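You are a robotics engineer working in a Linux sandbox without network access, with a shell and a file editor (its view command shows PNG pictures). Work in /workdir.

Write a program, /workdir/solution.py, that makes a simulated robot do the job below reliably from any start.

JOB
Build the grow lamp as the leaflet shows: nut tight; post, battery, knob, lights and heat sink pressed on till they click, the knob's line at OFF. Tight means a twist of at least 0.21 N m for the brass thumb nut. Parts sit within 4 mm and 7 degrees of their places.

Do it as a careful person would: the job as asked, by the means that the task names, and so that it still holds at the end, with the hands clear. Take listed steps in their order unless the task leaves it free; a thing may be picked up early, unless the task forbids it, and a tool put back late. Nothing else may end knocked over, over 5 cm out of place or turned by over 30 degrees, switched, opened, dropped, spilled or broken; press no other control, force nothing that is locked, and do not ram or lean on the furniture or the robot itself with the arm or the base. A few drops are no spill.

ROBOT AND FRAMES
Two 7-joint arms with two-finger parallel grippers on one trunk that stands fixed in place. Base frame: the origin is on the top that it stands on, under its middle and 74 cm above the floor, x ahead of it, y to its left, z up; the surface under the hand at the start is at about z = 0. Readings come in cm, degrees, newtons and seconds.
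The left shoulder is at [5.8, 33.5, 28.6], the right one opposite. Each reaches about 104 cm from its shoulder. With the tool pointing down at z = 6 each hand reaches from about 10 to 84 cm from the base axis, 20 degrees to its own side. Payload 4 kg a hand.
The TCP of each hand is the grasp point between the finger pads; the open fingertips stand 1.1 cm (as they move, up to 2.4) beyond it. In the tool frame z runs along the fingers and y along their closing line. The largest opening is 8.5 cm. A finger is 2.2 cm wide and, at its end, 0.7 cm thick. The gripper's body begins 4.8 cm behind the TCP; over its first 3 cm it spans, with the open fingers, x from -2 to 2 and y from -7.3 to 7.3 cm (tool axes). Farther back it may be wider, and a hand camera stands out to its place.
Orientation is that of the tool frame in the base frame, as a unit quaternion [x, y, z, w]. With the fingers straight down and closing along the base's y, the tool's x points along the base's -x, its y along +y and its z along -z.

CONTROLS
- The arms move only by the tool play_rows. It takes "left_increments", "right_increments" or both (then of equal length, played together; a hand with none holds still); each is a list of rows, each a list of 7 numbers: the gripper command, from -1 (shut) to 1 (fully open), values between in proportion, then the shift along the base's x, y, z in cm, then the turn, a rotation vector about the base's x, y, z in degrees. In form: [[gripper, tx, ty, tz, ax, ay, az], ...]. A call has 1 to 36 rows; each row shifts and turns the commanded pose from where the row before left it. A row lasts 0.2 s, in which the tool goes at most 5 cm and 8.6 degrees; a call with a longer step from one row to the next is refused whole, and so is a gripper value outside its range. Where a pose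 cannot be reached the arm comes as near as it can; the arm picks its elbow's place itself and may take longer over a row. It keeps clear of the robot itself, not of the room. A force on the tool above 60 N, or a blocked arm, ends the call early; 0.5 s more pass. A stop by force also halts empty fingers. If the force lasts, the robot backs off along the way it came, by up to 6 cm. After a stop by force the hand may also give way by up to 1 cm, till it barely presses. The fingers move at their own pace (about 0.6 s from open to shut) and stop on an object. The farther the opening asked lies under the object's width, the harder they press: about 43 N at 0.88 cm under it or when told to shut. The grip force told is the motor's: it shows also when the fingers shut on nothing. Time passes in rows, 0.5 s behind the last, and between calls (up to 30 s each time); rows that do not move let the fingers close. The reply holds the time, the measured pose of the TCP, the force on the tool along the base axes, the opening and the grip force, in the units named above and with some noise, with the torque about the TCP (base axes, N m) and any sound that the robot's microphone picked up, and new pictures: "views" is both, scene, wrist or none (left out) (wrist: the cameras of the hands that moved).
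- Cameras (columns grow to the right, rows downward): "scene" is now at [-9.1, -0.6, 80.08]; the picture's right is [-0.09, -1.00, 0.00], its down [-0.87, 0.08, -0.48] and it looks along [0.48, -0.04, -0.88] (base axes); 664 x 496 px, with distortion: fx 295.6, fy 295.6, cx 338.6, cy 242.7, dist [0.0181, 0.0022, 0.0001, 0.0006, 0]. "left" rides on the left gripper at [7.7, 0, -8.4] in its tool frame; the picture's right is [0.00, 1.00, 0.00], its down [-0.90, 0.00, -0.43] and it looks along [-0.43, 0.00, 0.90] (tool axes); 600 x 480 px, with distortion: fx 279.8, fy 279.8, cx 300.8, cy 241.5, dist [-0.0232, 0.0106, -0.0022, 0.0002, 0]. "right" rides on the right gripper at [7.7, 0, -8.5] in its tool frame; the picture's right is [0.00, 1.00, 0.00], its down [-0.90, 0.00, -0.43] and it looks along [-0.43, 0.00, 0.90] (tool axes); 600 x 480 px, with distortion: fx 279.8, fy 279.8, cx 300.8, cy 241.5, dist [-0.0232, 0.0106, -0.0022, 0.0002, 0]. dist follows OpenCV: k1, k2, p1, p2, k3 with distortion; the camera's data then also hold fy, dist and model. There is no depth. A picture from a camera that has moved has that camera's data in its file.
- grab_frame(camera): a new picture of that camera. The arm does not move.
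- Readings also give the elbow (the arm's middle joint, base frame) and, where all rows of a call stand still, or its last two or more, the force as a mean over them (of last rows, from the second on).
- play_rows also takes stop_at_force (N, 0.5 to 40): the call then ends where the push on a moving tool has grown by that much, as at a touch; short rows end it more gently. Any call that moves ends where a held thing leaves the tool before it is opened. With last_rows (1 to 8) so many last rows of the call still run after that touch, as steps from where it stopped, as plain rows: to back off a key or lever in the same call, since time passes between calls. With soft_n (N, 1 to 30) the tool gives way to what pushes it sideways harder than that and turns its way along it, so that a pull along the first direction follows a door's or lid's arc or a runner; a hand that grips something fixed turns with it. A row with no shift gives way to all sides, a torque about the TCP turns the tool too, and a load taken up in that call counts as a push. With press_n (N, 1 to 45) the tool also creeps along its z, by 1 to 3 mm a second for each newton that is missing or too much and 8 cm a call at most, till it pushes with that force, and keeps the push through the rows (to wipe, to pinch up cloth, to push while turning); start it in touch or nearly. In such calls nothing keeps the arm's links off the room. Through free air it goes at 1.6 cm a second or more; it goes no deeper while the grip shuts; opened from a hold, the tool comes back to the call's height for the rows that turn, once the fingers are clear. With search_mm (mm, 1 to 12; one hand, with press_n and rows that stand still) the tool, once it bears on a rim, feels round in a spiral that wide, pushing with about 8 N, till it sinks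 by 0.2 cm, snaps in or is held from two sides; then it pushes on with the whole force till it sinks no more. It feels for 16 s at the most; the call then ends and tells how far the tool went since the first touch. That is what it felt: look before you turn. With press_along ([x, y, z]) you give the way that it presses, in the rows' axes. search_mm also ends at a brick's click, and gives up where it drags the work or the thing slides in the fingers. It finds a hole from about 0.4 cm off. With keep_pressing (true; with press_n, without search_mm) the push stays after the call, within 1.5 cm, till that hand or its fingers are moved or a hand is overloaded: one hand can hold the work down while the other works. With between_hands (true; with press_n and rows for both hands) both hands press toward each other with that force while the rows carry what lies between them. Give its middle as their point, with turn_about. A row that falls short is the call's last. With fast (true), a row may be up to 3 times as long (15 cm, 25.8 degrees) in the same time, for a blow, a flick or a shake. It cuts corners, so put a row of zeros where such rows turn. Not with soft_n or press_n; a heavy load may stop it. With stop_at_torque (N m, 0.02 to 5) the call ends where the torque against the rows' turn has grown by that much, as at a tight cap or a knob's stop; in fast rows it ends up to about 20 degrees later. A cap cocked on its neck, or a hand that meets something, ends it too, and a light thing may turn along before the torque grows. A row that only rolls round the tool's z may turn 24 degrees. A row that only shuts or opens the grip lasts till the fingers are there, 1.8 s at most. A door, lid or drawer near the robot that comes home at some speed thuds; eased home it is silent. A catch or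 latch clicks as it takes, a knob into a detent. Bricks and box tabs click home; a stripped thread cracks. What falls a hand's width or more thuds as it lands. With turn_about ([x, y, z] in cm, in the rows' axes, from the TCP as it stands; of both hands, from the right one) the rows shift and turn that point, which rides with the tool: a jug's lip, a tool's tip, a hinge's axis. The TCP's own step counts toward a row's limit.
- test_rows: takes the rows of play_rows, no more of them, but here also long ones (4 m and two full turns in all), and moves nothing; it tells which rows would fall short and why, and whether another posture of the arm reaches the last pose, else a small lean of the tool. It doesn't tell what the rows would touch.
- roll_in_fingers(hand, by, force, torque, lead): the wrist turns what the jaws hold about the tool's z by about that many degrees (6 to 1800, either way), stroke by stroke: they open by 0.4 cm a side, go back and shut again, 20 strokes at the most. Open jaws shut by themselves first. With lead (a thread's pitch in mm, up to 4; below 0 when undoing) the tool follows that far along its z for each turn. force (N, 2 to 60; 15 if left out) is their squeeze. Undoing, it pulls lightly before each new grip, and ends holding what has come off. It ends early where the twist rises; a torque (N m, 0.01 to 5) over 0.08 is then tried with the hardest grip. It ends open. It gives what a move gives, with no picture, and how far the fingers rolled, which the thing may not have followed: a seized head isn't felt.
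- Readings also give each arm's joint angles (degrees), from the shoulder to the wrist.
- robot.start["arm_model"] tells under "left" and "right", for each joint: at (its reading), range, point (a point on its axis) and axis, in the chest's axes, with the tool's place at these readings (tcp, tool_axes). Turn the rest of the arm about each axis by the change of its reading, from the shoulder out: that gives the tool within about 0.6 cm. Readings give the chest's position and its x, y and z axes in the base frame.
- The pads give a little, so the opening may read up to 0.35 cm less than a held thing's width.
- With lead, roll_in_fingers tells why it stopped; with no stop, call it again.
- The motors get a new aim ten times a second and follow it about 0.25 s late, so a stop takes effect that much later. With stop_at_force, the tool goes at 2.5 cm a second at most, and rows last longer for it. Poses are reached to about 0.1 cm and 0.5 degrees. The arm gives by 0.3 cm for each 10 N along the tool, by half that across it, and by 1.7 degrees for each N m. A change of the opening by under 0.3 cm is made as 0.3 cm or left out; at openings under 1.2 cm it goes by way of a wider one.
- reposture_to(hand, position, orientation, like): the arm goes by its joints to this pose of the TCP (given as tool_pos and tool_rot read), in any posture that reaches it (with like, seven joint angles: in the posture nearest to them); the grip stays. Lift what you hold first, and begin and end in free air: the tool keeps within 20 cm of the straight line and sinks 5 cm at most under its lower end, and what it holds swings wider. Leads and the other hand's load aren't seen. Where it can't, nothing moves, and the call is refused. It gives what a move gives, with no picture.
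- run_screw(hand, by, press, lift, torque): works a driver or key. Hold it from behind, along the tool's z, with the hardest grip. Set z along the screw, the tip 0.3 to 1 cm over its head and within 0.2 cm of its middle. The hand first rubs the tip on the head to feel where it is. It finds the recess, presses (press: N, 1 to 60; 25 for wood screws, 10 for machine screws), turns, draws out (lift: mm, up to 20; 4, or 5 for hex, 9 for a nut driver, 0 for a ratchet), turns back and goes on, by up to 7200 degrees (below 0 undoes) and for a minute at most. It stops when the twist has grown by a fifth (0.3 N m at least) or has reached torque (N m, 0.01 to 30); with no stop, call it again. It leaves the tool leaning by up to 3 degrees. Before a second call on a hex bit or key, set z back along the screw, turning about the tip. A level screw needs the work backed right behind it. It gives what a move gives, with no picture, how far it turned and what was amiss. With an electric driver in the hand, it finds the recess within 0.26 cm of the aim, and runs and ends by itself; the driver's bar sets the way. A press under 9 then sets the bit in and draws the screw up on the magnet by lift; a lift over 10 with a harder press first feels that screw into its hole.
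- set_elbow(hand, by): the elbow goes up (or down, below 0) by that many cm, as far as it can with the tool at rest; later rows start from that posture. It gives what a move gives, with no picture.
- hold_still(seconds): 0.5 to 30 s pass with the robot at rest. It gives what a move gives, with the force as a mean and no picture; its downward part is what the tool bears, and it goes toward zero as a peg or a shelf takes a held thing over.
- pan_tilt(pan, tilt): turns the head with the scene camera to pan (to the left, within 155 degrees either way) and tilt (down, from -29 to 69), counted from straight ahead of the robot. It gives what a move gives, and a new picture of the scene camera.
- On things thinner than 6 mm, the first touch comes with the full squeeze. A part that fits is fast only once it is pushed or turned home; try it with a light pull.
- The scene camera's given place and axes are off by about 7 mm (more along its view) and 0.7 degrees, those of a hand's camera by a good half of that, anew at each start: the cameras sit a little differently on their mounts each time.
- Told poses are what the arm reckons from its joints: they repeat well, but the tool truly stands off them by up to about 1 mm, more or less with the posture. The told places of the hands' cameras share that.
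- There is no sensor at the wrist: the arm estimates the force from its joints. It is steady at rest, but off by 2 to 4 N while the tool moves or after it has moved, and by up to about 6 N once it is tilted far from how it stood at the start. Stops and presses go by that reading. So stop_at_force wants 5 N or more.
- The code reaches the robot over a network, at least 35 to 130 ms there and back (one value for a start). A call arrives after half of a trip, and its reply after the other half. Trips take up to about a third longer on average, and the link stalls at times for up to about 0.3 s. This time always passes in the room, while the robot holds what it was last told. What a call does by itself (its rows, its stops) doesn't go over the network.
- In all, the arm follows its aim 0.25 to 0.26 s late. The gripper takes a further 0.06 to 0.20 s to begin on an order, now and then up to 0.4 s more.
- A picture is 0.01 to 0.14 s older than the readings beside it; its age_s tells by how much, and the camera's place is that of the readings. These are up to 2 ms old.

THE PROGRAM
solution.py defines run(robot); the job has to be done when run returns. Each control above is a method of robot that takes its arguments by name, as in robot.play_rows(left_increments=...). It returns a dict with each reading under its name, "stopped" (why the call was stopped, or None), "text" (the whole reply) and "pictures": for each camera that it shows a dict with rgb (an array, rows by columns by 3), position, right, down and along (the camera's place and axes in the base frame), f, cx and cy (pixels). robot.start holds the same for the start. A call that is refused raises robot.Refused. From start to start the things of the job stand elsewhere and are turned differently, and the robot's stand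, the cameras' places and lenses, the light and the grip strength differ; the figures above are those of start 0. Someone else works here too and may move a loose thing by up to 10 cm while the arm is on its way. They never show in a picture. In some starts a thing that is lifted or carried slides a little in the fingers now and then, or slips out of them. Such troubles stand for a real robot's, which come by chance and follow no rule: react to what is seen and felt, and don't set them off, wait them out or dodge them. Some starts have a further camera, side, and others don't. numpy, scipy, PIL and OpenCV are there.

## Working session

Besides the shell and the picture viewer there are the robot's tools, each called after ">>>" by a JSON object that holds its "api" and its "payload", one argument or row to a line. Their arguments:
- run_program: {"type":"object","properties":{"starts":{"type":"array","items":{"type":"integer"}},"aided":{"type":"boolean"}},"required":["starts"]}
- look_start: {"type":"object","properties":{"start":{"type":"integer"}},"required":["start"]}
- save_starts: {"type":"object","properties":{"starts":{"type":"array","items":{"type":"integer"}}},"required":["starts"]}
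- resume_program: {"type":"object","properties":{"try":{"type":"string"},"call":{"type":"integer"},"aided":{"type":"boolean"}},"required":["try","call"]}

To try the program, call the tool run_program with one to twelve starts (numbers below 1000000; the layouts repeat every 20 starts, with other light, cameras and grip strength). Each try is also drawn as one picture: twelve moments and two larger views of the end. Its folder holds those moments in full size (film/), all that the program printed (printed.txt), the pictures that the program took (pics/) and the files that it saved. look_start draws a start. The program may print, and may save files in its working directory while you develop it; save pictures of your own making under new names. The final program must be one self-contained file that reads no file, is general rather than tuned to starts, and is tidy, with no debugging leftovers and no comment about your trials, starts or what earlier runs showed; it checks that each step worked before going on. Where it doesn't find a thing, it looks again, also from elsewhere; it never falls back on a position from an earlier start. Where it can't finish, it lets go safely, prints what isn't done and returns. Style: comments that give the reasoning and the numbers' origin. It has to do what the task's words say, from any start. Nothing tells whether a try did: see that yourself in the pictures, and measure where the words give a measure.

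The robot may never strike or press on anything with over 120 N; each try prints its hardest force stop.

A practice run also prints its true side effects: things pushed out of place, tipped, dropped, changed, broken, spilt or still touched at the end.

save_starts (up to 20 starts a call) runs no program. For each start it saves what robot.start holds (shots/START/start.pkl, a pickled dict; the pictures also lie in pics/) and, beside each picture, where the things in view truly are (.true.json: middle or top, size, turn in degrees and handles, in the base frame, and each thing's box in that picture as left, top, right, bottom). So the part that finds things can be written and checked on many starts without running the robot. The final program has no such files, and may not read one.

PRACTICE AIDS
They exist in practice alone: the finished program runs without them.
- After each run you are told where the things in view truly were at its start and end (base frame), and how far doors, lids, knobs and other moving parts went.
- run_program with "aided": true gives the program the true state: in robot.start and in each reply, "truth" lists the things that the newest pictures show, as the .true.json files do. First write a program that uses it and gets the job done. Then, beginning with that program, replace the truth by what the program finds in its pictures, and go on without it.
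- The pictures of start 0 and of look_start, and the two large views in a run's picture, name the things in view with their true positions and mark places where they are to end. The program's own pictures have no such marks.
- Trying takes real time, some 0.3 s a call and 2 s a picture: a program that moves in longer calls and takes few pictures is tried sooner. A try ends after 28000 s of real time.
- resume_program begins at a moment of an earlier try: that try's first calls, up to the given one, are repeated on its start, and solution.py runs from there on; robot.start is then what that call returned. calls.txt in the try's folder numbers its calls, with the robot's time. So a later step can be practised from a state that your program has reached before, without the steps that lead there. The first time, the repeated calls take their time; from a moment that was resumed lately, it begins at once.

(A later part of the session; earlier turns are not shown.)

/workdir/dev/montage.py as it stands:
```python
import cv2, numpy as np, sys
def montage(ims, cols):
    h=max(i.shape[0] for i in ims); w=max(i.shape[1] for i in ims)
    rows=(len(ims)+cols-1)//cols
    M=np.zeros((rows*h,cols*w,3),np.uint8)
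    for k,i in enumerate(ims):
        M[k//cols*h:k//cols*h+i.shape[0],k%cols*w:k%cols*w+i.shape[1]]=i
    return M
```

View /workdir/view/scenes0.png

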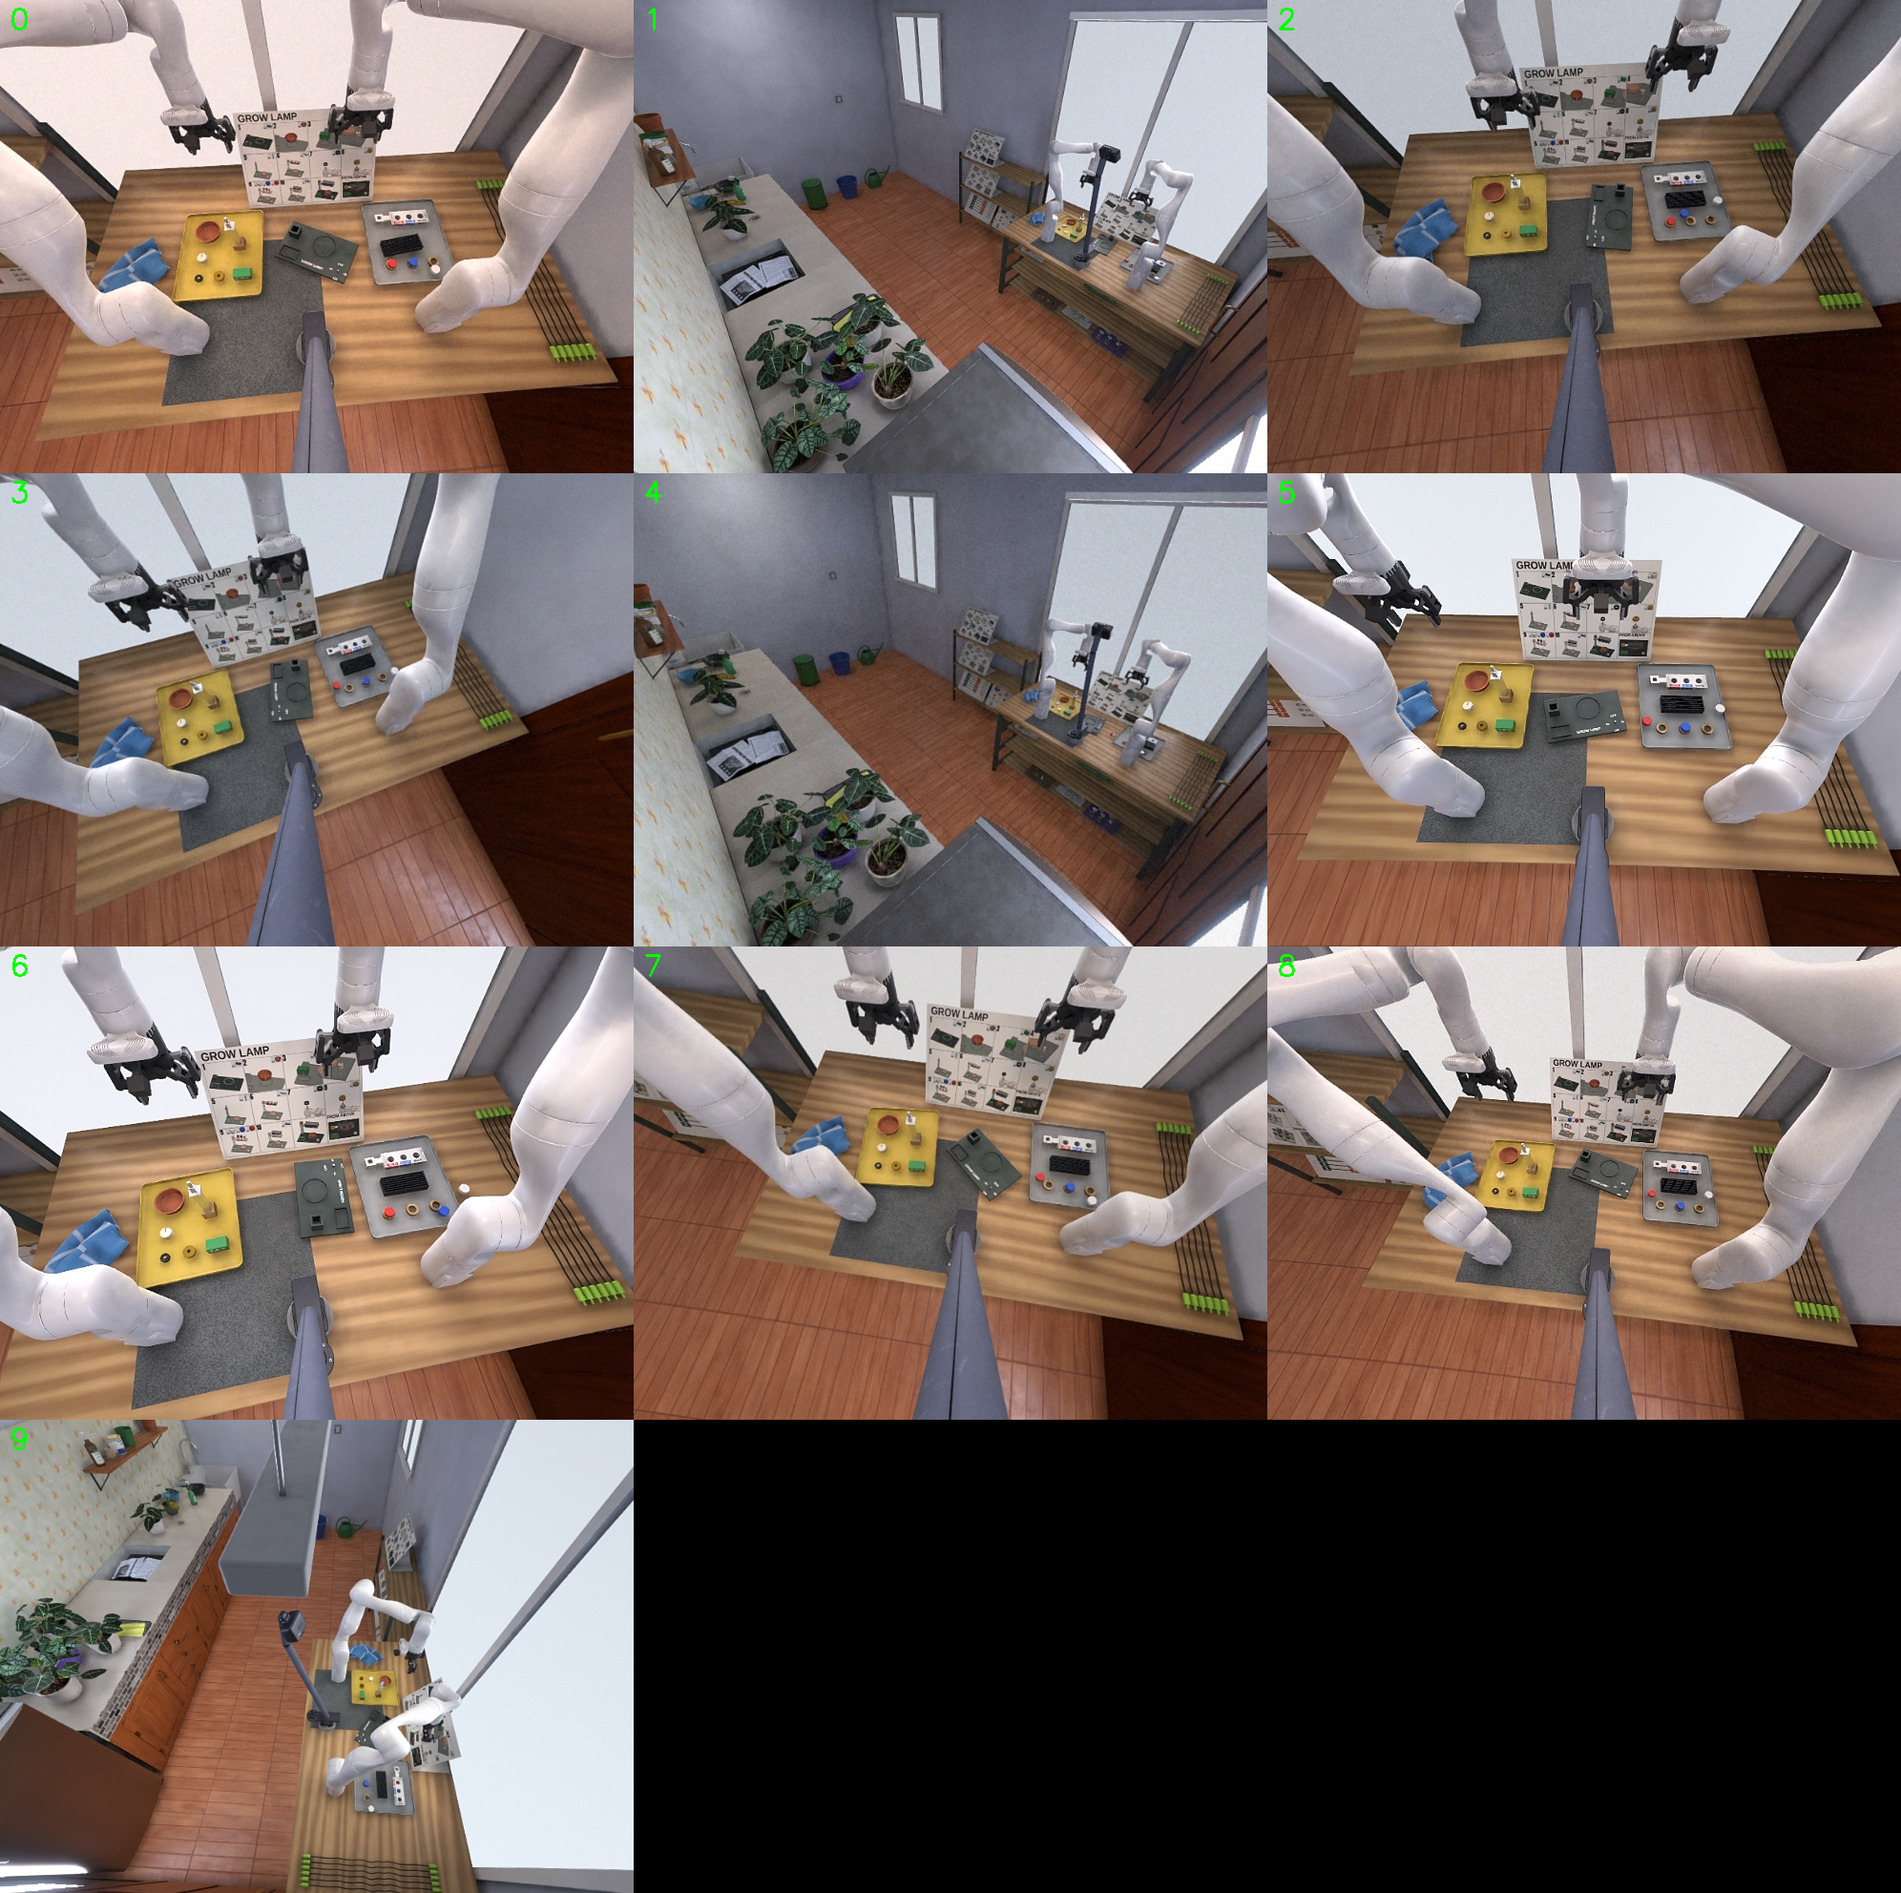

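View /workdir/view/scenes10.png

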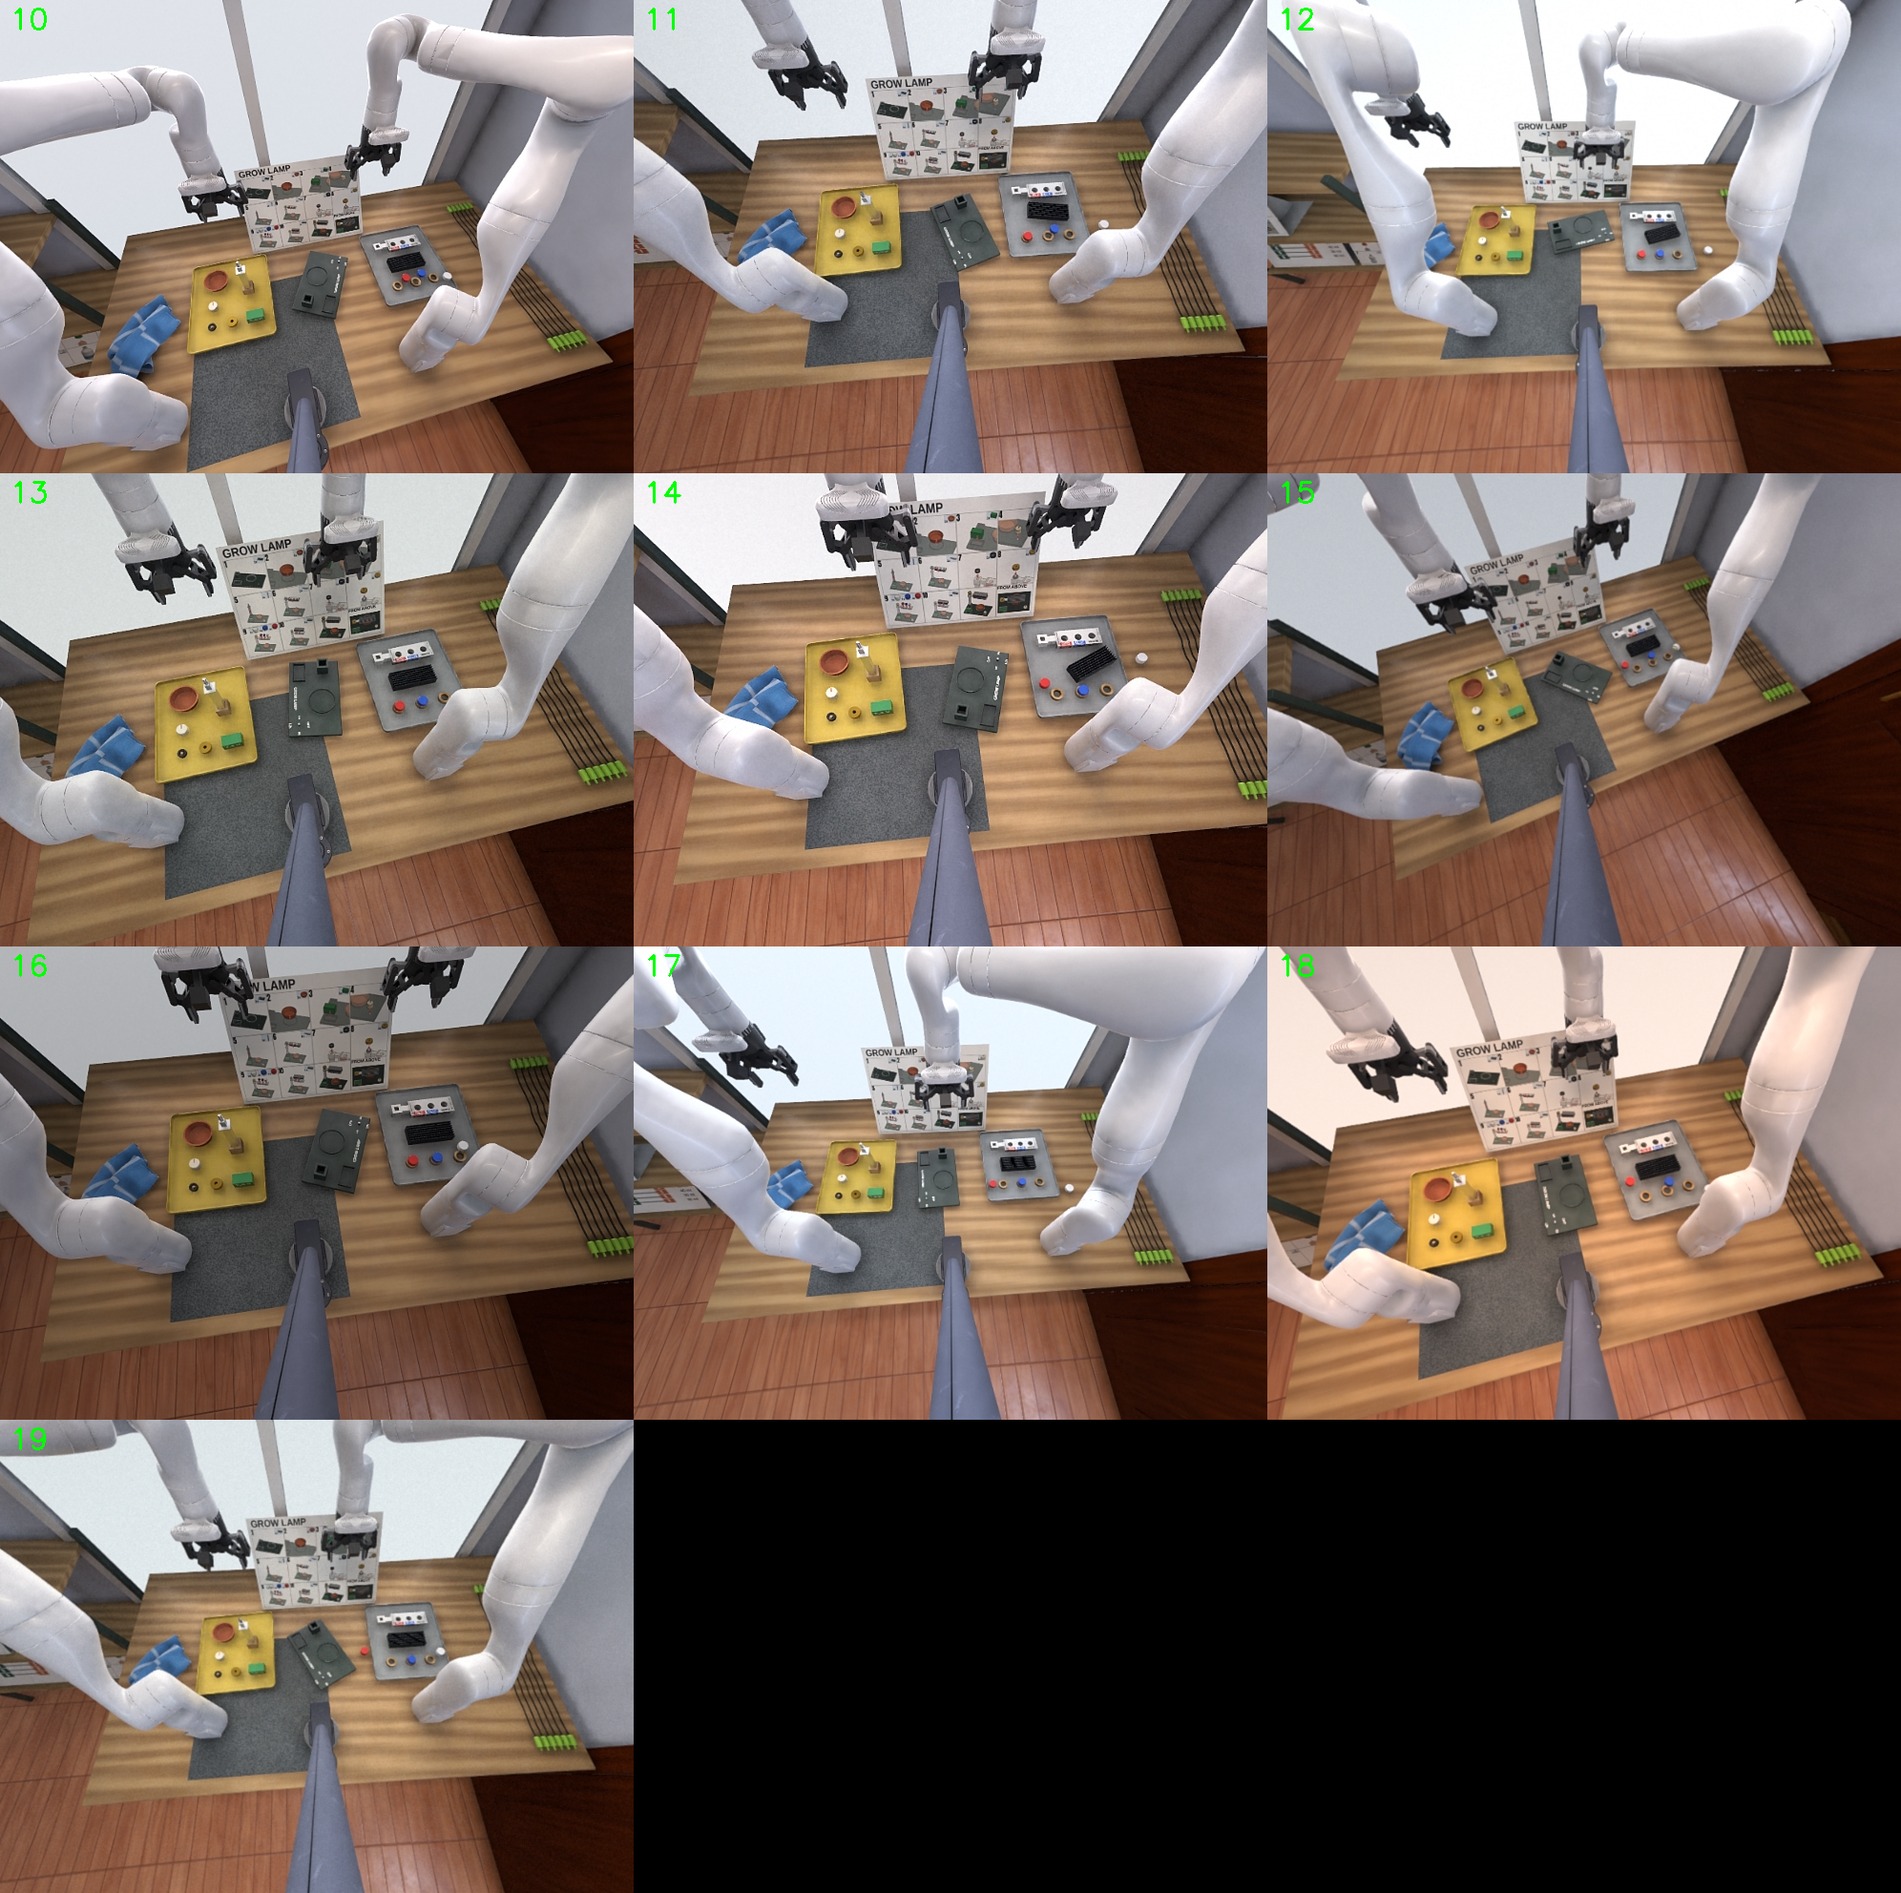

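```bash
cd /workdir; python3 - <<'E'
import json,glob,collections
T=collections.defaultdict(dict)
for s in range(20):
    for f in glob.glob(f'shots/{s}/pics/*.true.json'):
        for t in json.load(open(f))['things']:
            T[t['name']][s]=t
for n,d in T.items():
    print(n, set(tuple(t['size']) for t in d.values()), set(k for t in d.values() for k in t))
    print('   ', '; '.join(f"{s}:{t['centre'][0]},{t['centre'][1]},{t['centre'][2]},{t['yaw']:.0f}"+(f",T{t['tilt']}" if t['tilt'] else '') for s,t in sorted(d.items())))
E
```

```text
lamp foot {(23.0, 14.0, 4.6)} {'tilt', 'centre', 'name', 'yaw', 'box', 'foot_top_z', 'size'}
    0:28.2,-2.4,2.3,-117; 1:29.8,0.0,2.3,-174; 2:30.8,-11.0,2.3,170; 3:28.3,-4.9,2.3,166; 4:24.9,0.5,2.3,9; 5:30.3,3.2,2.3,-79; 6:30.2,-8.3,2.3,-4; 7:26.4,-3.1,2.3,-134; 8:37.8,1.2,2.3,-108; 9:27.7,-2.6,2.3,-122; 10:33.8,-12.4,2.3,-27; 11:25.4,-5.6,2.3,-162; 12:37.1,2.0,2.3,-76; 13:30.1,-8.1,2.3,169; 14:25.7,-9.2,2.3,-16; 15:31.6,-12.9,2.3,-137; 16:28.1,-10.5,2.3,-21; 17:31.3,3.5,2.3,-179; 18:27.0,-1.7,2.3,-179; 19:26.7,-1.3,2.3,-152
clay saucer {(7.8, 7.8, 2.0)} {'tilt', 'centre', 'name', 'yaw', 'box', 'foot_top_z', 'size'}
    0:37.0,31.5,1.4,-90; 1:37.0,31.5,1.4,-90; 2:42.0,26.5,1.4,-90; 3:37.0,31.5,1.4,-90; 4:37.0,31.5,1.4,-90; 5:41.2,37.0,1.4,-91; 6:35.5,32.1,1.4,-87; 7:35.1,31.0,1.4,-84; 8:41.0,37.9,1.4,-89; 9:35.9,30.6,1.4,-90; 10:42.0,21.5,1.4,-90; 11:35.4,31.4,1.4,-87; 12:42.0,36.5,1.4,-90; 13:37.0,26.5,1.4,-90; 14:35.9,27.8,1.4,-86; 15:40.4,23.2,1.4,-88; 16:37.0,26.5,1.4,-90; 17:41.4,35.6,1.4,-92; 18:35.6,32.9,1.4,-90; 19:36.1,32.0,1.4,-87
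white lamp head {(17.5, 4.8, 2.0)} {'tilt', 'centre', 'name', 'yaw', 'box', 'foot_top_z', 'size'}
    0:37.5,-30.9,1.4,-90; 1:37.5,-30.9,1.4,-90; 2:42.5,-35.9,1.4,-90; 3:37.5,-30.9,1.4,-90; 4:37.5,-30.9,1.4,-90; 5:42.5,-25.9,1.4,-90; 6:37.5,-30.9,1.4,-90; 7:37.5,-30.9,1.4,-90; 8:42.5,-25.9,1.4,-90; 9:37.5,-30.9,1.4,-90; 10:42.2,-42.8,1.4,-90; 11:37.5,-30.9,1.4,-90; 12:42.5,-25.9,1.4,-90; 13:37.5,-35.9,1.4,-90; 14:37.5,-35.9,1.4,-90; 15:42.2,-40.9,1.4,-89; 16:37.5,-35.9,1.4,-90; 17:42.5,-25.9,1.4,-90; 18:36.7,-29.6,1.4,-88; 19:37.5,-30.9,1.4,-90
black spacer {(2.2, 2.2, 0.8)} {'tilt', 'centre', 'name', 'yaw', 'box', 'foot_top_z', 'size'}
    0:22.0,33.0,0.8,-90; 1:22.0,33.0,0.8,-90; 2:27.0,28.0,0.8,-90; 3:22.0,33.0,0.8,-90; 5:26.2,38.7,0.8,-91; 6:20.4,32.9,0.8,-87; 7:20.0,31.0,0.8,-84; 8:26.0,39.2,0.8,-89; 10:27.0,23.0,0.8,-90; 11:20.4,32.2,0.8,-87; 12:27.0,38.0,0.8,-90; 13:22.0,28.0,0.8,-90; 14:20.9,28.4,0.8,-86; 15:25.4,24.1,0.8,-88; 16:22.0,28.0,0.8,-90; 17:26.5,37.7,0.8,-92; 18:20.6,34.5,0.8,-90; 19:21.1,32.7,0.8,-87
green battery {(5.0, 2.8, 2.8)} {'tilt', 'centre', 'name', 'yaw', 'box', 'foot_top_z', 'size'}
    0:22.0,20.0,1.8,-90; 1:22.0,20.0,1.8,-90; 2:27.0,15.0,1.8,-90; 3:22.0,20.0,1.8,-90; 4:22.0,20.0,1.8,-90; 5:26.1,25.7,1.8,-91; 6:21.0,20.0,1.8,-87; 7:21.3,18.1,1.8,-84; 8:26.1,26.2,1.8,-89; 9:21.0,19.0,1.8,-90; 10:27.0,10.0,1.8,-90; 11:21.0,19.2,1.8,-87; 12:27.0,25.0,1.8,-90; 13:22.0,15.0,1.8,-90; 14:21.7,15.4,1.8,-86; 15:25.9,11.1,1.8,-88; 16:22.0,15.0,1.8,-90; 17:26.0,24.7,1.8,-92; 18:20.5,21.5,1.8,-90; 19:21.7,19.7,1.8,-87
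timer knob {(2.8, 2.8, 1.8)} {'tilt', 'centre', 'name', 'yaw', 'box', 'foot_top_z', 'size'}
    0:28.2,32.5,1.3,-90; 1:28.2,32.5,1.3,-90; 2:33.2,27.5,1.3,-90; 3:28.2,32.5,1.3,-90; 4:28.2,32.5,1.3,-90; 5:32.4,38.1,1.3,-91; 6:26.6,32.7,1.3,-87; 7:26.3,31.1,1.3,-84; 8:32.2,38.8,1.3,-89; 9:27.1,31.6,1.3,-90; 10:33.2,22.5,1.3,-90; 11:26.6,32.0,1.3,-87; 12:33.2,37.5,1.3,-90; 13:28.2,27.5,1.3,-90; 14:27.1,28.3,1.3,-86; 15:31.6,23.9,1.3,-88; 16:28.2,27.5,1.3,-90; 17:32.7,36.9,1.3,-92; 18:26.8,33.9,1.3,-90; 19:27.3,32.5,1.3,-87
square lamp post {(2.7, 2.7, 16.6)} {'tilt', 'centre', 'name', 'yaw', 'box', 'foot_top_z', 'size'}
    0:32.0,21.5,8.7,-90; 1:32.0,21.5,8.7,-90; 2:37.0,16.5,8.7,-90; 3:32.0,21.5,8.7,-90; 4:32.0,21.5,8.7,-90; 5:36.1,27.1,8.7,-91; 6:30.9,21.9,8.7,-87; 7:31.1,20.6,8.7,-84; 8:36.1,27.8,8.7,-89; 9:31.0,20.6,8.7,-90; 10:37.0,11.5,8.7,-90; 11:30.9,21.2,8.7,-87; 12:37.0,26.5,8.7,-90; 13:32.0,16.5,8.7,-90; 14:31.6,17.5,8.7,-86; 15:35.9,13.0,8.7,-88; 16:32.0,16.5,8.7,-90; 17:36.1,25.8,8.7,-92; 18:30.5,22.9,8.7,-90; 19:31.6,21.7,8.7,-87
brass thumb nut {(3.0, 3.0, 1.4)} {'tilt', 'centre', 'name', 'yaw', 'box', 'foot_top_z', 'size'}
    0:22.0,27.0,1.1,-90; 1:22.0,27.0,1.1,-90; 2:27.0,22.0,1.1,-90; 3:22.0,27.0,1.1,-90; 5:26.2,32.7,1.1,-91; 6:20.7,26.9,1.1,-87; 7:20.6,25.0,1.1,-84; 8:26.0,33.2,1.1,-89; 9:21.0,26.0,1.1,-90; 10:27.0,17.0,1.1,-90; 11:20.7,26.2,1.1,-87; 12:27.0,32.0,1.1,-90; 13:22.0,22.0,1.1,-90; 14:21.3,22.4,1.1,-86; 15:25.6,18.1,1.1,-88; 16:22.0,22.0,1.1,-90; 17:26.3,31.7,1.1,-92; 18:20.6,28.5,1.1,-90; 19:21.4,26.7,1.1,-87
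red plug-in light {(2.6, 2.6, 2.2)} {'tilt', 'centre', 'name', 'yaw', 'box', 'foot_top_z', 'size'}
    0:21.5,-24.5,1.5,-90; 2:26.5,-29.5,1.5,-90; 3:23.6,-20.5,1.5,33; 5:28.2,-15.2,1.5,-155; 6:21.5,-24.5,1.5,-90; 7:23.4,-21.5,1.5,-156; 8:30.2,-16.4,1.5,-28; 10:27.9,-39.8,1.5,31; 11:21.5,-24.5,1.5,-90; 12:26.5,-19.5,1.5,-90; 13:21.5,-29.5,1.5,-90; 14:24.4,-26.6,1.5,73; 15:28.6,-30.9,1.5,45; 16:21.5,-29.5,1.5,-90; 17:26.4,-15.7,1.5,29; 18:25.5,-20.6,1.5,-59; 19:25.8,-16.0,1.1,-16
blue plug-in light {(2.6, 2.6, 2.2)} {'tilt', 'centre', 'name', 'yaw', 'foot_top_z', 'size'}
    0:21.5,-31.0,1.5,-90; 2:28.9,-34.3,1.5,172; 3:21.5,-31.0,1.5,-90; 5:26.5,-26.0,1.5,-90; 6:19.2,-38.5,1.5,-85,T1; 7:21.5,-31.0,1.5,-90; 8:26.5,-26.0,1.5,-90; 9:21.5,-31.0,1.5,-90; 10:28.3,-45.7,1.5,-65; 11:23.2,-32.9,1.5,18,T1; 12:26.5,-26.0,1.5,-90; 13:21.5,-36.0,1.5,-90; 14:21.5,-36.0,1.5,-90; 15:28.7,-41.8,1.5,12,T1; 16:21.5,-36.0,1.5,-90; 17:26.5,-26.0,1.5,-90; 18:22.8,-31.5,1.5,-171,T1; 19:21.5,-31.0,1.5,-90
white plug-in light {(2.6, 2.6, 2.2)} {'tilt', 'centre', 'name', 'yaw', 'foot_top_z', 'size'}
    0:18.6,-36.9,1.5,-101; 2:32.6,-46.1,1.5,-102; 3:21.9,-42.3,1.5,86; 5:32.6,-36.8,1.5,115; 6:24.6,-46.5,1.1,131; 7:18.0,-37.4,1.5,-55; 8:31.5,-35.9,1.5,106; 9:23.3,-42.2,1.5,106; 10:25.3,-53.6,1.5,-107; 11:23.8,-48.5,1.1,124; 12:27.6,-43.6,1.1,-18; 14:29.5,-53.8,1.1,-18; 15:28.2,-51.7,1.7,-160,T90; 16:23.9,-43.6,1.5,-95,T1; 17:23.1,-42.0,1.1,32; 18:18.0,-41.6,1.5,150; 19:23.7,-41.1,1.5,-171
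black heat sink {(12.3, 4.7, 2.4)} {'tilt', 'centre', 'name', 'yaw', 'box', 'foot_top_z', 'size'}
    0:27.5,-28.8,1.6,-82; 1:28.5,-32.7,1.6,90; 2:34.2,-36.0,1.6,-90; 3:29.2,-31.0,1.6,-90; 4:29.5,-34.6,1.6,96; 5:34.2,-26.0,1.6,-90; 6:29.2,-31.0,1.6,-90; 7:29.2,-31.0,1.6,-90; 8:34.2,-26.0,1.6,-90; 9:29.2,-31.0,1.6,-90; 10:33.9,-42.8,1.6,-90; 11:29.6,-32.4,1.6,81; 12:34.7,-28.4,1.6,104; 13:29.2,-36.0,1.6,-90; 14:29.0,-40.2,1.6,114; 15:33.9,-41.1,1.6,-89; 16:29.2,-36.0,1.6,-90; 17:34.2,-26.0,1.6,-90; 18:28.4,-30.0,1.6,-88; 19:29.2,-31.0,1.6,-90
grow lamp leaflet {(42.0, 19.3, 26.5)} {'tilt', 'centre', 'name', 'yaw', 'box', 'foot_top_z', 'size'}
    0:55.5,-2.0,13.3,-90; 1:55.5,-2.0,13.3,-90; 2:61.0,-8.0,13.3,-91; 3:55.5,-2.0,13.3,-90; 4:55.5,-2.0,13.3,-90; 5:60.5,3.0,13.3,-90; 6:56.3,-3.2,13.3,-91; 7:56.3,-0.7,13.3,-92; 8:61.0,2.2,13.3,-90; 9:55.5,-2.0,13.3,-90; 10:60.5,-12.0,13.3,-90; 11:55.5,-2.0,13.3,-90; 12:60.5,3.0,13.3,-90; 13:56.1,-12.6,13.3,-90; 14:56.0,-6.9,13.3,-90; 15:60.5,-12.0,13.3,-90; 16:55.5,-7.0,13.3,-90; 17:61.1,4.4,13.3,-91; 18:55.5,-2.0,13.3,-90; 19:55.5,-2.0,13.3,-90
yellow lamp tray {(25.0, 29.0, 3.4)} {'tilt', 'centre', 'name', 'yaw', 'box', 'foot_top_z', 'size'}
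    0:30.0,27.0,1.7,-90; 1:30.0,27.0,1.7,-90; 2:35.0,22.0,1.7,-90; 3:30.0,27.0,1.7,-90; 4:30.0,27.0,1.7,-90; 5:34.2,32.6,1.7,-91; 6:28.7,27.3,1.7,-87; 7:28.6,25.8,1.7,-84; 8:34.0,33.3,1.7,-89; 9:29.0,26.1,1.7,-90; 10:35.0,17.0,1.7,-90; 11:28.7,26.6,1.7,-87; 12:35.0,32.0,1.7,-90; 13:30.0,22.0,1.7,-90; 14:29.2,22.9,1.7,-86; 15:33.6,18.5,1.7,-88; 16:30.0,22.0,1.7,-90; 17:34.3,31.4,1.7,-92; 18:28.6,28.4,1.7,-90; 19:29.4,27.1,1.7,-87
grey lamp tray {(25.0, 29.0, 1.4)} {'tilt', 'centre', 'name', 'yaw', 'box', 'foot_top_z', 'size'}
    0:30.0,-31.0,0.7,-90; 1:30.0,-31.0,0.7,-90; 2:35.0,-36.0,0.7,-90; 3:30.0,-31.0,0.7,-90; 4:30.0,-31.0,0.7,-90; 5:35.0,-26.0,0.7,-90; 6:30.0,-31.0,0.7,-90; 7:30.0,-31.0,0.7,-90; 8:35.0,-26.0,0.7,-90; 9:30.0,-31.0,0.7,-90; 10:34.7,-42.8,0.7,-90; 11:30.0,-31.0,0.7,-90; 12:35.0,-26.0,0.7,-90; 13:30.0,-36.0,0.7,-90; 14:30.0,-36.0,0.7,-90; 15:34.7,-41.1,0.7,-89; 16:30.0,-36.0,0.7,-90; 17:35.0,-26.0,0.7,-90; 18:29.2,-30.0,0.7,-88; 19:30.0,-31.0,0.7,-90Traceback (most recent call last):
  File "<stdin>", line 8, in <module>
  File "<stdin>", line 8, in <genexpr>
KeyError: 'size'
```

```bash
cd /workdir; python3 - <<'E'
import json,glob,collections
T=collections.defaultdict(dict)
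for s in range(20):
    for f in glob.glob(f'shots/{s}/pics/*.true.json'):
        for t in json.load(open(f))['things']:
            T[t['name']][s]=t
for n,d in list(T.items())[15:]:
    print(n, list(d.items())[:2], list(d))
E
cat > solution.py <<'E'
import numpy as np, math, pickle
from scipy.spatial.transform import Rotation as Rot

DOWN = Rot.from_quat([0,1,0,0])
def run(robot):
    st = {'r': robot.start}
    def pose(h):
        r = st['r']; return np.array(r[h+'_tool_pos']), Rot.from_quat(r[h+'_tool_rot'])
    def move(h, p, R, g=1, views=None):
        p0, R0 = pose(h)
        d = np.array(p)-p0; w = (R*R0.inv()).as_rotvec(degrees=True)
        n = max(1, int(math.ceil(max(np.linalg.norm(d)/4.5, np.linalg.norm(w)/8))))
        rows = [[g, *(d/n), *(w/n)]]*n
        kw = {h+'_increments': [list(map(float, r)) for r in rows]}
        if views: kw['views'] = views
        st['r'] = robot.play_rows(**kw)
        print(st['r']['text'])
        return st['r']
    def cam_to(h, c, R):
        return move(h, np.array(c) - R.apply([7.7,0,-8.45]), R, views='wrist')
    move('left', [40,35,35], DOWN)
    move('right', [30,-5,35], DOWN)
    # leaflet views
    R = Rot.from_euler('y', -25, degrees=True)*DOWN
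    for y in (-12,-2,8):
        cam_to('right', [36,y,27], R)
        cam_to('right', [38,y,33], R)
    for y in (-12,-2,8):
        cam_to('right', [38,y,20], DOWN)
E
```

```text
blue towel [(1, {'name': 'blue towel', 'centre': [21.9, 52.0, 2.0], 'corners': [[11.4, 52.3, 1.1], [25.8, 41.9, 1.6], [36.6, 48.9, 1.7], [19.4, 58.7, 2.7]], 'top_z': 6.0, 'own_corners': [[20.0, 52.3, 0.1], [13.4, 47.8, 1.2], [30.0, 46.6, 1.5], [36.3, 48.4, 0.1]], 'lies_open': 0.21, 'box': [431, -4, 607, 158]}), (4, {'name': 'blue towel', 'centre': [21.9, 52.0, 2.0], 'corners': [[11.4, 52.3, 1.1], [25.8, 41.9, 1.6], [36.6, 48.9, 1.7], [19.4, 58.7, 2.7]], 'top_z': 6.0, 'own_corners': [[20.0, 52.3, 0.1], [13.4, 47.8, 1.2], [30.0, 46.6, 1.5], [36.3, 48.4, 0.1]], 'lies_open': 0.21, 'box': [420, -3, 579, 106]})] [1, 4, 5, 8, 10, 12, 17, 19]
```

>>> {"api": "run_program", "payload": {
  "starts": [0],
  "aided": true
}}

```text
start 0: the program ran to its end; ended at 16 s after 11 calls; force stops 0; side effects: none; picture: runs/002_start0/film.png
truly, at the start (base frame, cm): lamp foot middle [28.2, -2.4, 2.3], turned -117.0 degrees; clay saucer middle [37.0, 31.5, 1.4], turned -90.0 degrees; white lamp head middle [37.5, -30.9, 1.4], turned -90.0 degrees; black spacer middle [22.0, 33.0, 0.8], turned -90.0 degrees; green battery middle [22.0, 20.0, 1.8], turned -90.0 degrees; timer knob middle [28.2, 32.5, 1.3], turned -90.0 degrees; square lamp post middle [32.0, 21.5, 8.7], turned -90.0 degrees; brass thumb nut middle [22.0, 27.0, 1.1], turned -90.0 degrees; red plug-in light middle [21.5, -24.5, 1.5], turned -90.0 degrees; blue plug-in light middle [21.5, -31.0, 1.5], turned -90.0 degrees; white plug-in light middle [18.6, -36.9, 1.5], turned -101.0 degrees; black heat sink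 middle [27.5, -28.8, 1.6], turned -82.0 degrees; grow lamp leaflet middle [55.5, -2.0, 13.3], turned -90.0 degrees; yellow lamp tray middle [30.0, 27.0, 1.7], turned -90.0 degrees; grey lamp tray middle [30.0, -31.0, 0.7], turned -90.0 degrees
truly, at the end (base frame, cm): lamp foot middle [28.2, -2.4, 2.3], turned -117.0 degrees; clay saucer middle [37.0, 31.5, 1.4], turned -90.0 degrees; white lamp head middle [37.5, -30.9, 1.4], turned -90.0 degrees; black spacer middle [22.0, 33.0, 0.8], turned -90.0 degrees; green battery middle [22.0, 20.0, 1.8], turned -90.0 degrees; timer knob middle [28.2, 32.5, 1.3], turned -90.0 degrees; square lamp post middle [32.0, 21.5, 8.7], turned -90.0 degrees; brass thumb nut middle [22.0, 27.0, 1.1], turned -90.0 degrees; red plug-in light middle [21.5, -24.5, 1.5], turned -90.0 degrees; blue plug-in light middle [21.5, -31.0, 1.5], turned -90.0 degrees; white plug-in light middle [18.6, -36.9, 1.5], turned -101.0 degrees; black heat sink middle [27.5, -28.8, 1.6], turned -82.0 degrees; grow lamp leaflet middle [55.5, -2.0, 13.3], turned -90.0 degrees; yellow lamp tray middle [30.0, 27.0, 1.7], turned -90.0 degrees; blue towel middle [21.9, 52.0, 2.0], its own corners [[20.0, 52.3, 0.1], [13.4, 47.8, 1.2], [30.0, 46.6, 1.5], [36.3, 48.4, 0.1]], 21% lying open; grey lamp tray middle [30.0, -31.0, 0.7], turned -90.0 degrees
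est position: [-0.01, 0.01, 28.59]
chest axes: [[1.0, 0.0, 0.0], [0.0, 1.0, 0.0], [0.0, 0.0, 1.0]]
head pan, tilt: [-4.9, 61.2]
time_s: 13.3
left_tool_pos: [40.01, 34.96, 35.02]
left_tool_rot: [0.002, 1.0, -0.001, 0.001]
left_contact_force: [-1.1, -1.7, -3.5]
left_moment: [0.1, -0.14, -0.12]
left_width: 8.51
left_grasp_force: 0.0
left_joint angles: [-52.5, 8.8, -56.3, 93.2, 7.3, 81.9, 175.7]
left_elbow: [8.93, 38.2, 70.19]
right_tool_pos: [45.7, -11.87, 11.54]
right_tool_rot: [-0.001, 1.0, 0.004, -0.001]
right_contact_force: [-1.4, 0.3, -1.7]
right_moment: [-0.03, -0.34, -0.17]
right_width: 8.51
right_grasp_force: 0.0
right_joint angles: [2.6, 38.2, -38.5, 100.9, 29.1, 51.0, 126.4]
right_elbow: [31.71, -32.49, 61.89]
right joints allow a turn about the tool's z of: [360.0, -80.0]
chest position: [-0.01, 0.01, 28.59]
chest axes: [[1.0, 0.0, 0.0], [0.0, 1.0, 0.0], [0.0, 0.0, 1.0]]
head pan, tilt: [-4.9, 61.2]
time_s: 15.2
left_tool_pos: [40.01, 34.95, 35.02]
left_tool_rot: [0.002, 1.0, -0.001, 0.001]
left_contact_force: [-0.8, -1.8, -2.8]
left_moment: [0.09, -0.1, -0.17]
left_width: 8.51
left_grasp_force: 0.1
left_joint angles: [-52.5, 8.8, -56.3, 93.2, 7.3, 81.9, 175.7]
left_elbow: [8.93, 38.2, 70.19]
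right_tool_pos: [45.66, -2.12, 11.53]
right_tool_rot: [0.0, 1.0, 0.001, -0.001]
right_contact_force: [-1.9, -0.1, -1.6]
right_moment: [-0.08, -0.15, -0.09]
right_width: 8.51
right_grasp_force: 0.0
right_joint angles: [15.8, 43.5, -37.1, 89.8, 29.5, 56.9, 118.3]
right_elbow: [33.81, -25.81, 59.38]
right joints allow a turn about the tool's z of: [360.0, -80.0]
chest position: [-0.01, 0.01, 28.59]
chest axes: [[1.0, 0.0, 0.0], [0.0, 1.0, 0.0], [0.0, 0.0, 1.0]]
head pan, tilt: [-4.9, 61.2]
time_s: 16.4
left_tool_pos: [40.0, 34.96, 35.03]
left_tool_rot: [0.002, 1.0, -0.001, 0.001]
left_contact_force: [-0.9, -1.8, -2.9]
left_moment: [0.09, -0.13, -0.17]
left_width: 8.51
left_grasp_force: 0.1
left_joint angles: [-52.5, 8.7, -56.3, 93.2, 7.3, 81.9, 175.7]
left_elbow: [8.9, 38.2, 70.31]
right_tool_pos: [45.74, 8.07, 11.6]
right_tool_rot: [0.001, 1.0, -0.004, -0.002]
right_contact_force: [-0.9, 0.3, -0.8]
right_moment: [-0.1, -0.15, -0.14]
right_width: 8.51
right_grasp_force: 0.1
right_joint angles: [28.5, 50.9, -35.4, 73.0, 29.7, 65.8, 113.8]
right_elbow: [34.79, -18.11, 55.4]
right joints allow a turn about the tool's z of: [340.0, -70.0]
chest position: [-0.01, 0.01, 28.59]
chest axes: [[1.0, 0.0, 0.0], [0.0, 1.0, 0.0], [0.0, 0.0, 1.0]]
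head pan, tilt: [-4.9, 61.2]
```

```bash
cd /workdir; ls -R runs/002_start0; cat runs/002_start0/calls.txt; cat runs/002_start0/pics/003_right.json; python3 - <<'E'
import sys,glob; sys.path.insert(0,'dev')
from montage import *
fs=sorted(glob.glob('runs/002_start0/pics/*right.png'))
print(fs)
ims=[cv2.imread(f)[::-1,::-1] for f in fs[-9:]]
cv2.imwrite('view/a.png',montage(ims,3))
E
```

```text
runs/002_start0:
calls.txt
film
film.png
pics
printed.txt
solution.py

runs/002_start0/film:
00_0s.png
01_0s.png
02_6s.png
03_6s.png
04_6s.png
05_11s.png
06_11s.png
07_16s.png
08_16s.png
09_16s.png
10_16s.png
11_16s.png

runs/002_start0/pics:
000_left.json
000_left.png
000_right.json
000_right.png
000_scene.json
000_scene.png
003_right.json
003_right.png
004_right.json
004_right.png
006_right.json
006_right.png
007_right.json
007_right.png
008_right.json
008_right.png
009_right.json
009_right.png
011_right.json
011_right.png
012_right.json
012_right.png
013_right.json
013_right.png
1 1.6 s play_rows
2 3.0 s play_rows
3 4.6 s play_rows
4 5.5 s play_rows
5 6.8 s play_rows
6 7.8 s play_rows
7 9.7 s play_rows
8 10.8 s play_rows
9 13.3 s play_rows
10 15.2 s play_rows
11 16.4 s play_rows
{"position": [36.08, -12.06, 27.09], "right": [0.0039, 1.0, -0.0009], "down": [0.6416, -0.0018, 0.767], "along": [0.767, -0.0035, -0.6416], "f": 279.8, "cx": 300.8, "cy": 241.5, "fy": 279.8, "dist": [-0.0232, 0.0106, -0.0022, 0.0002, 0], "model": "radial", "age_s": 0.046}['runs/002_start0/pics/000_right.png', 'runs/002_start0/pics/003_right.png', 'runs/002_start0/pics/004_right.png', 'runs/002_start0/pics/006_right.png', 'runs/002_start0/pics/007_right.png', 'runs/002_start0/pics/008_right.png', 'runs/002_start0/pics/009_right.png', 'runs/002_start0/pics/011_right.png', 'runs/002_start0/pics/012_right.png',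 'runs/002_start0/pics/013_right.png']
```

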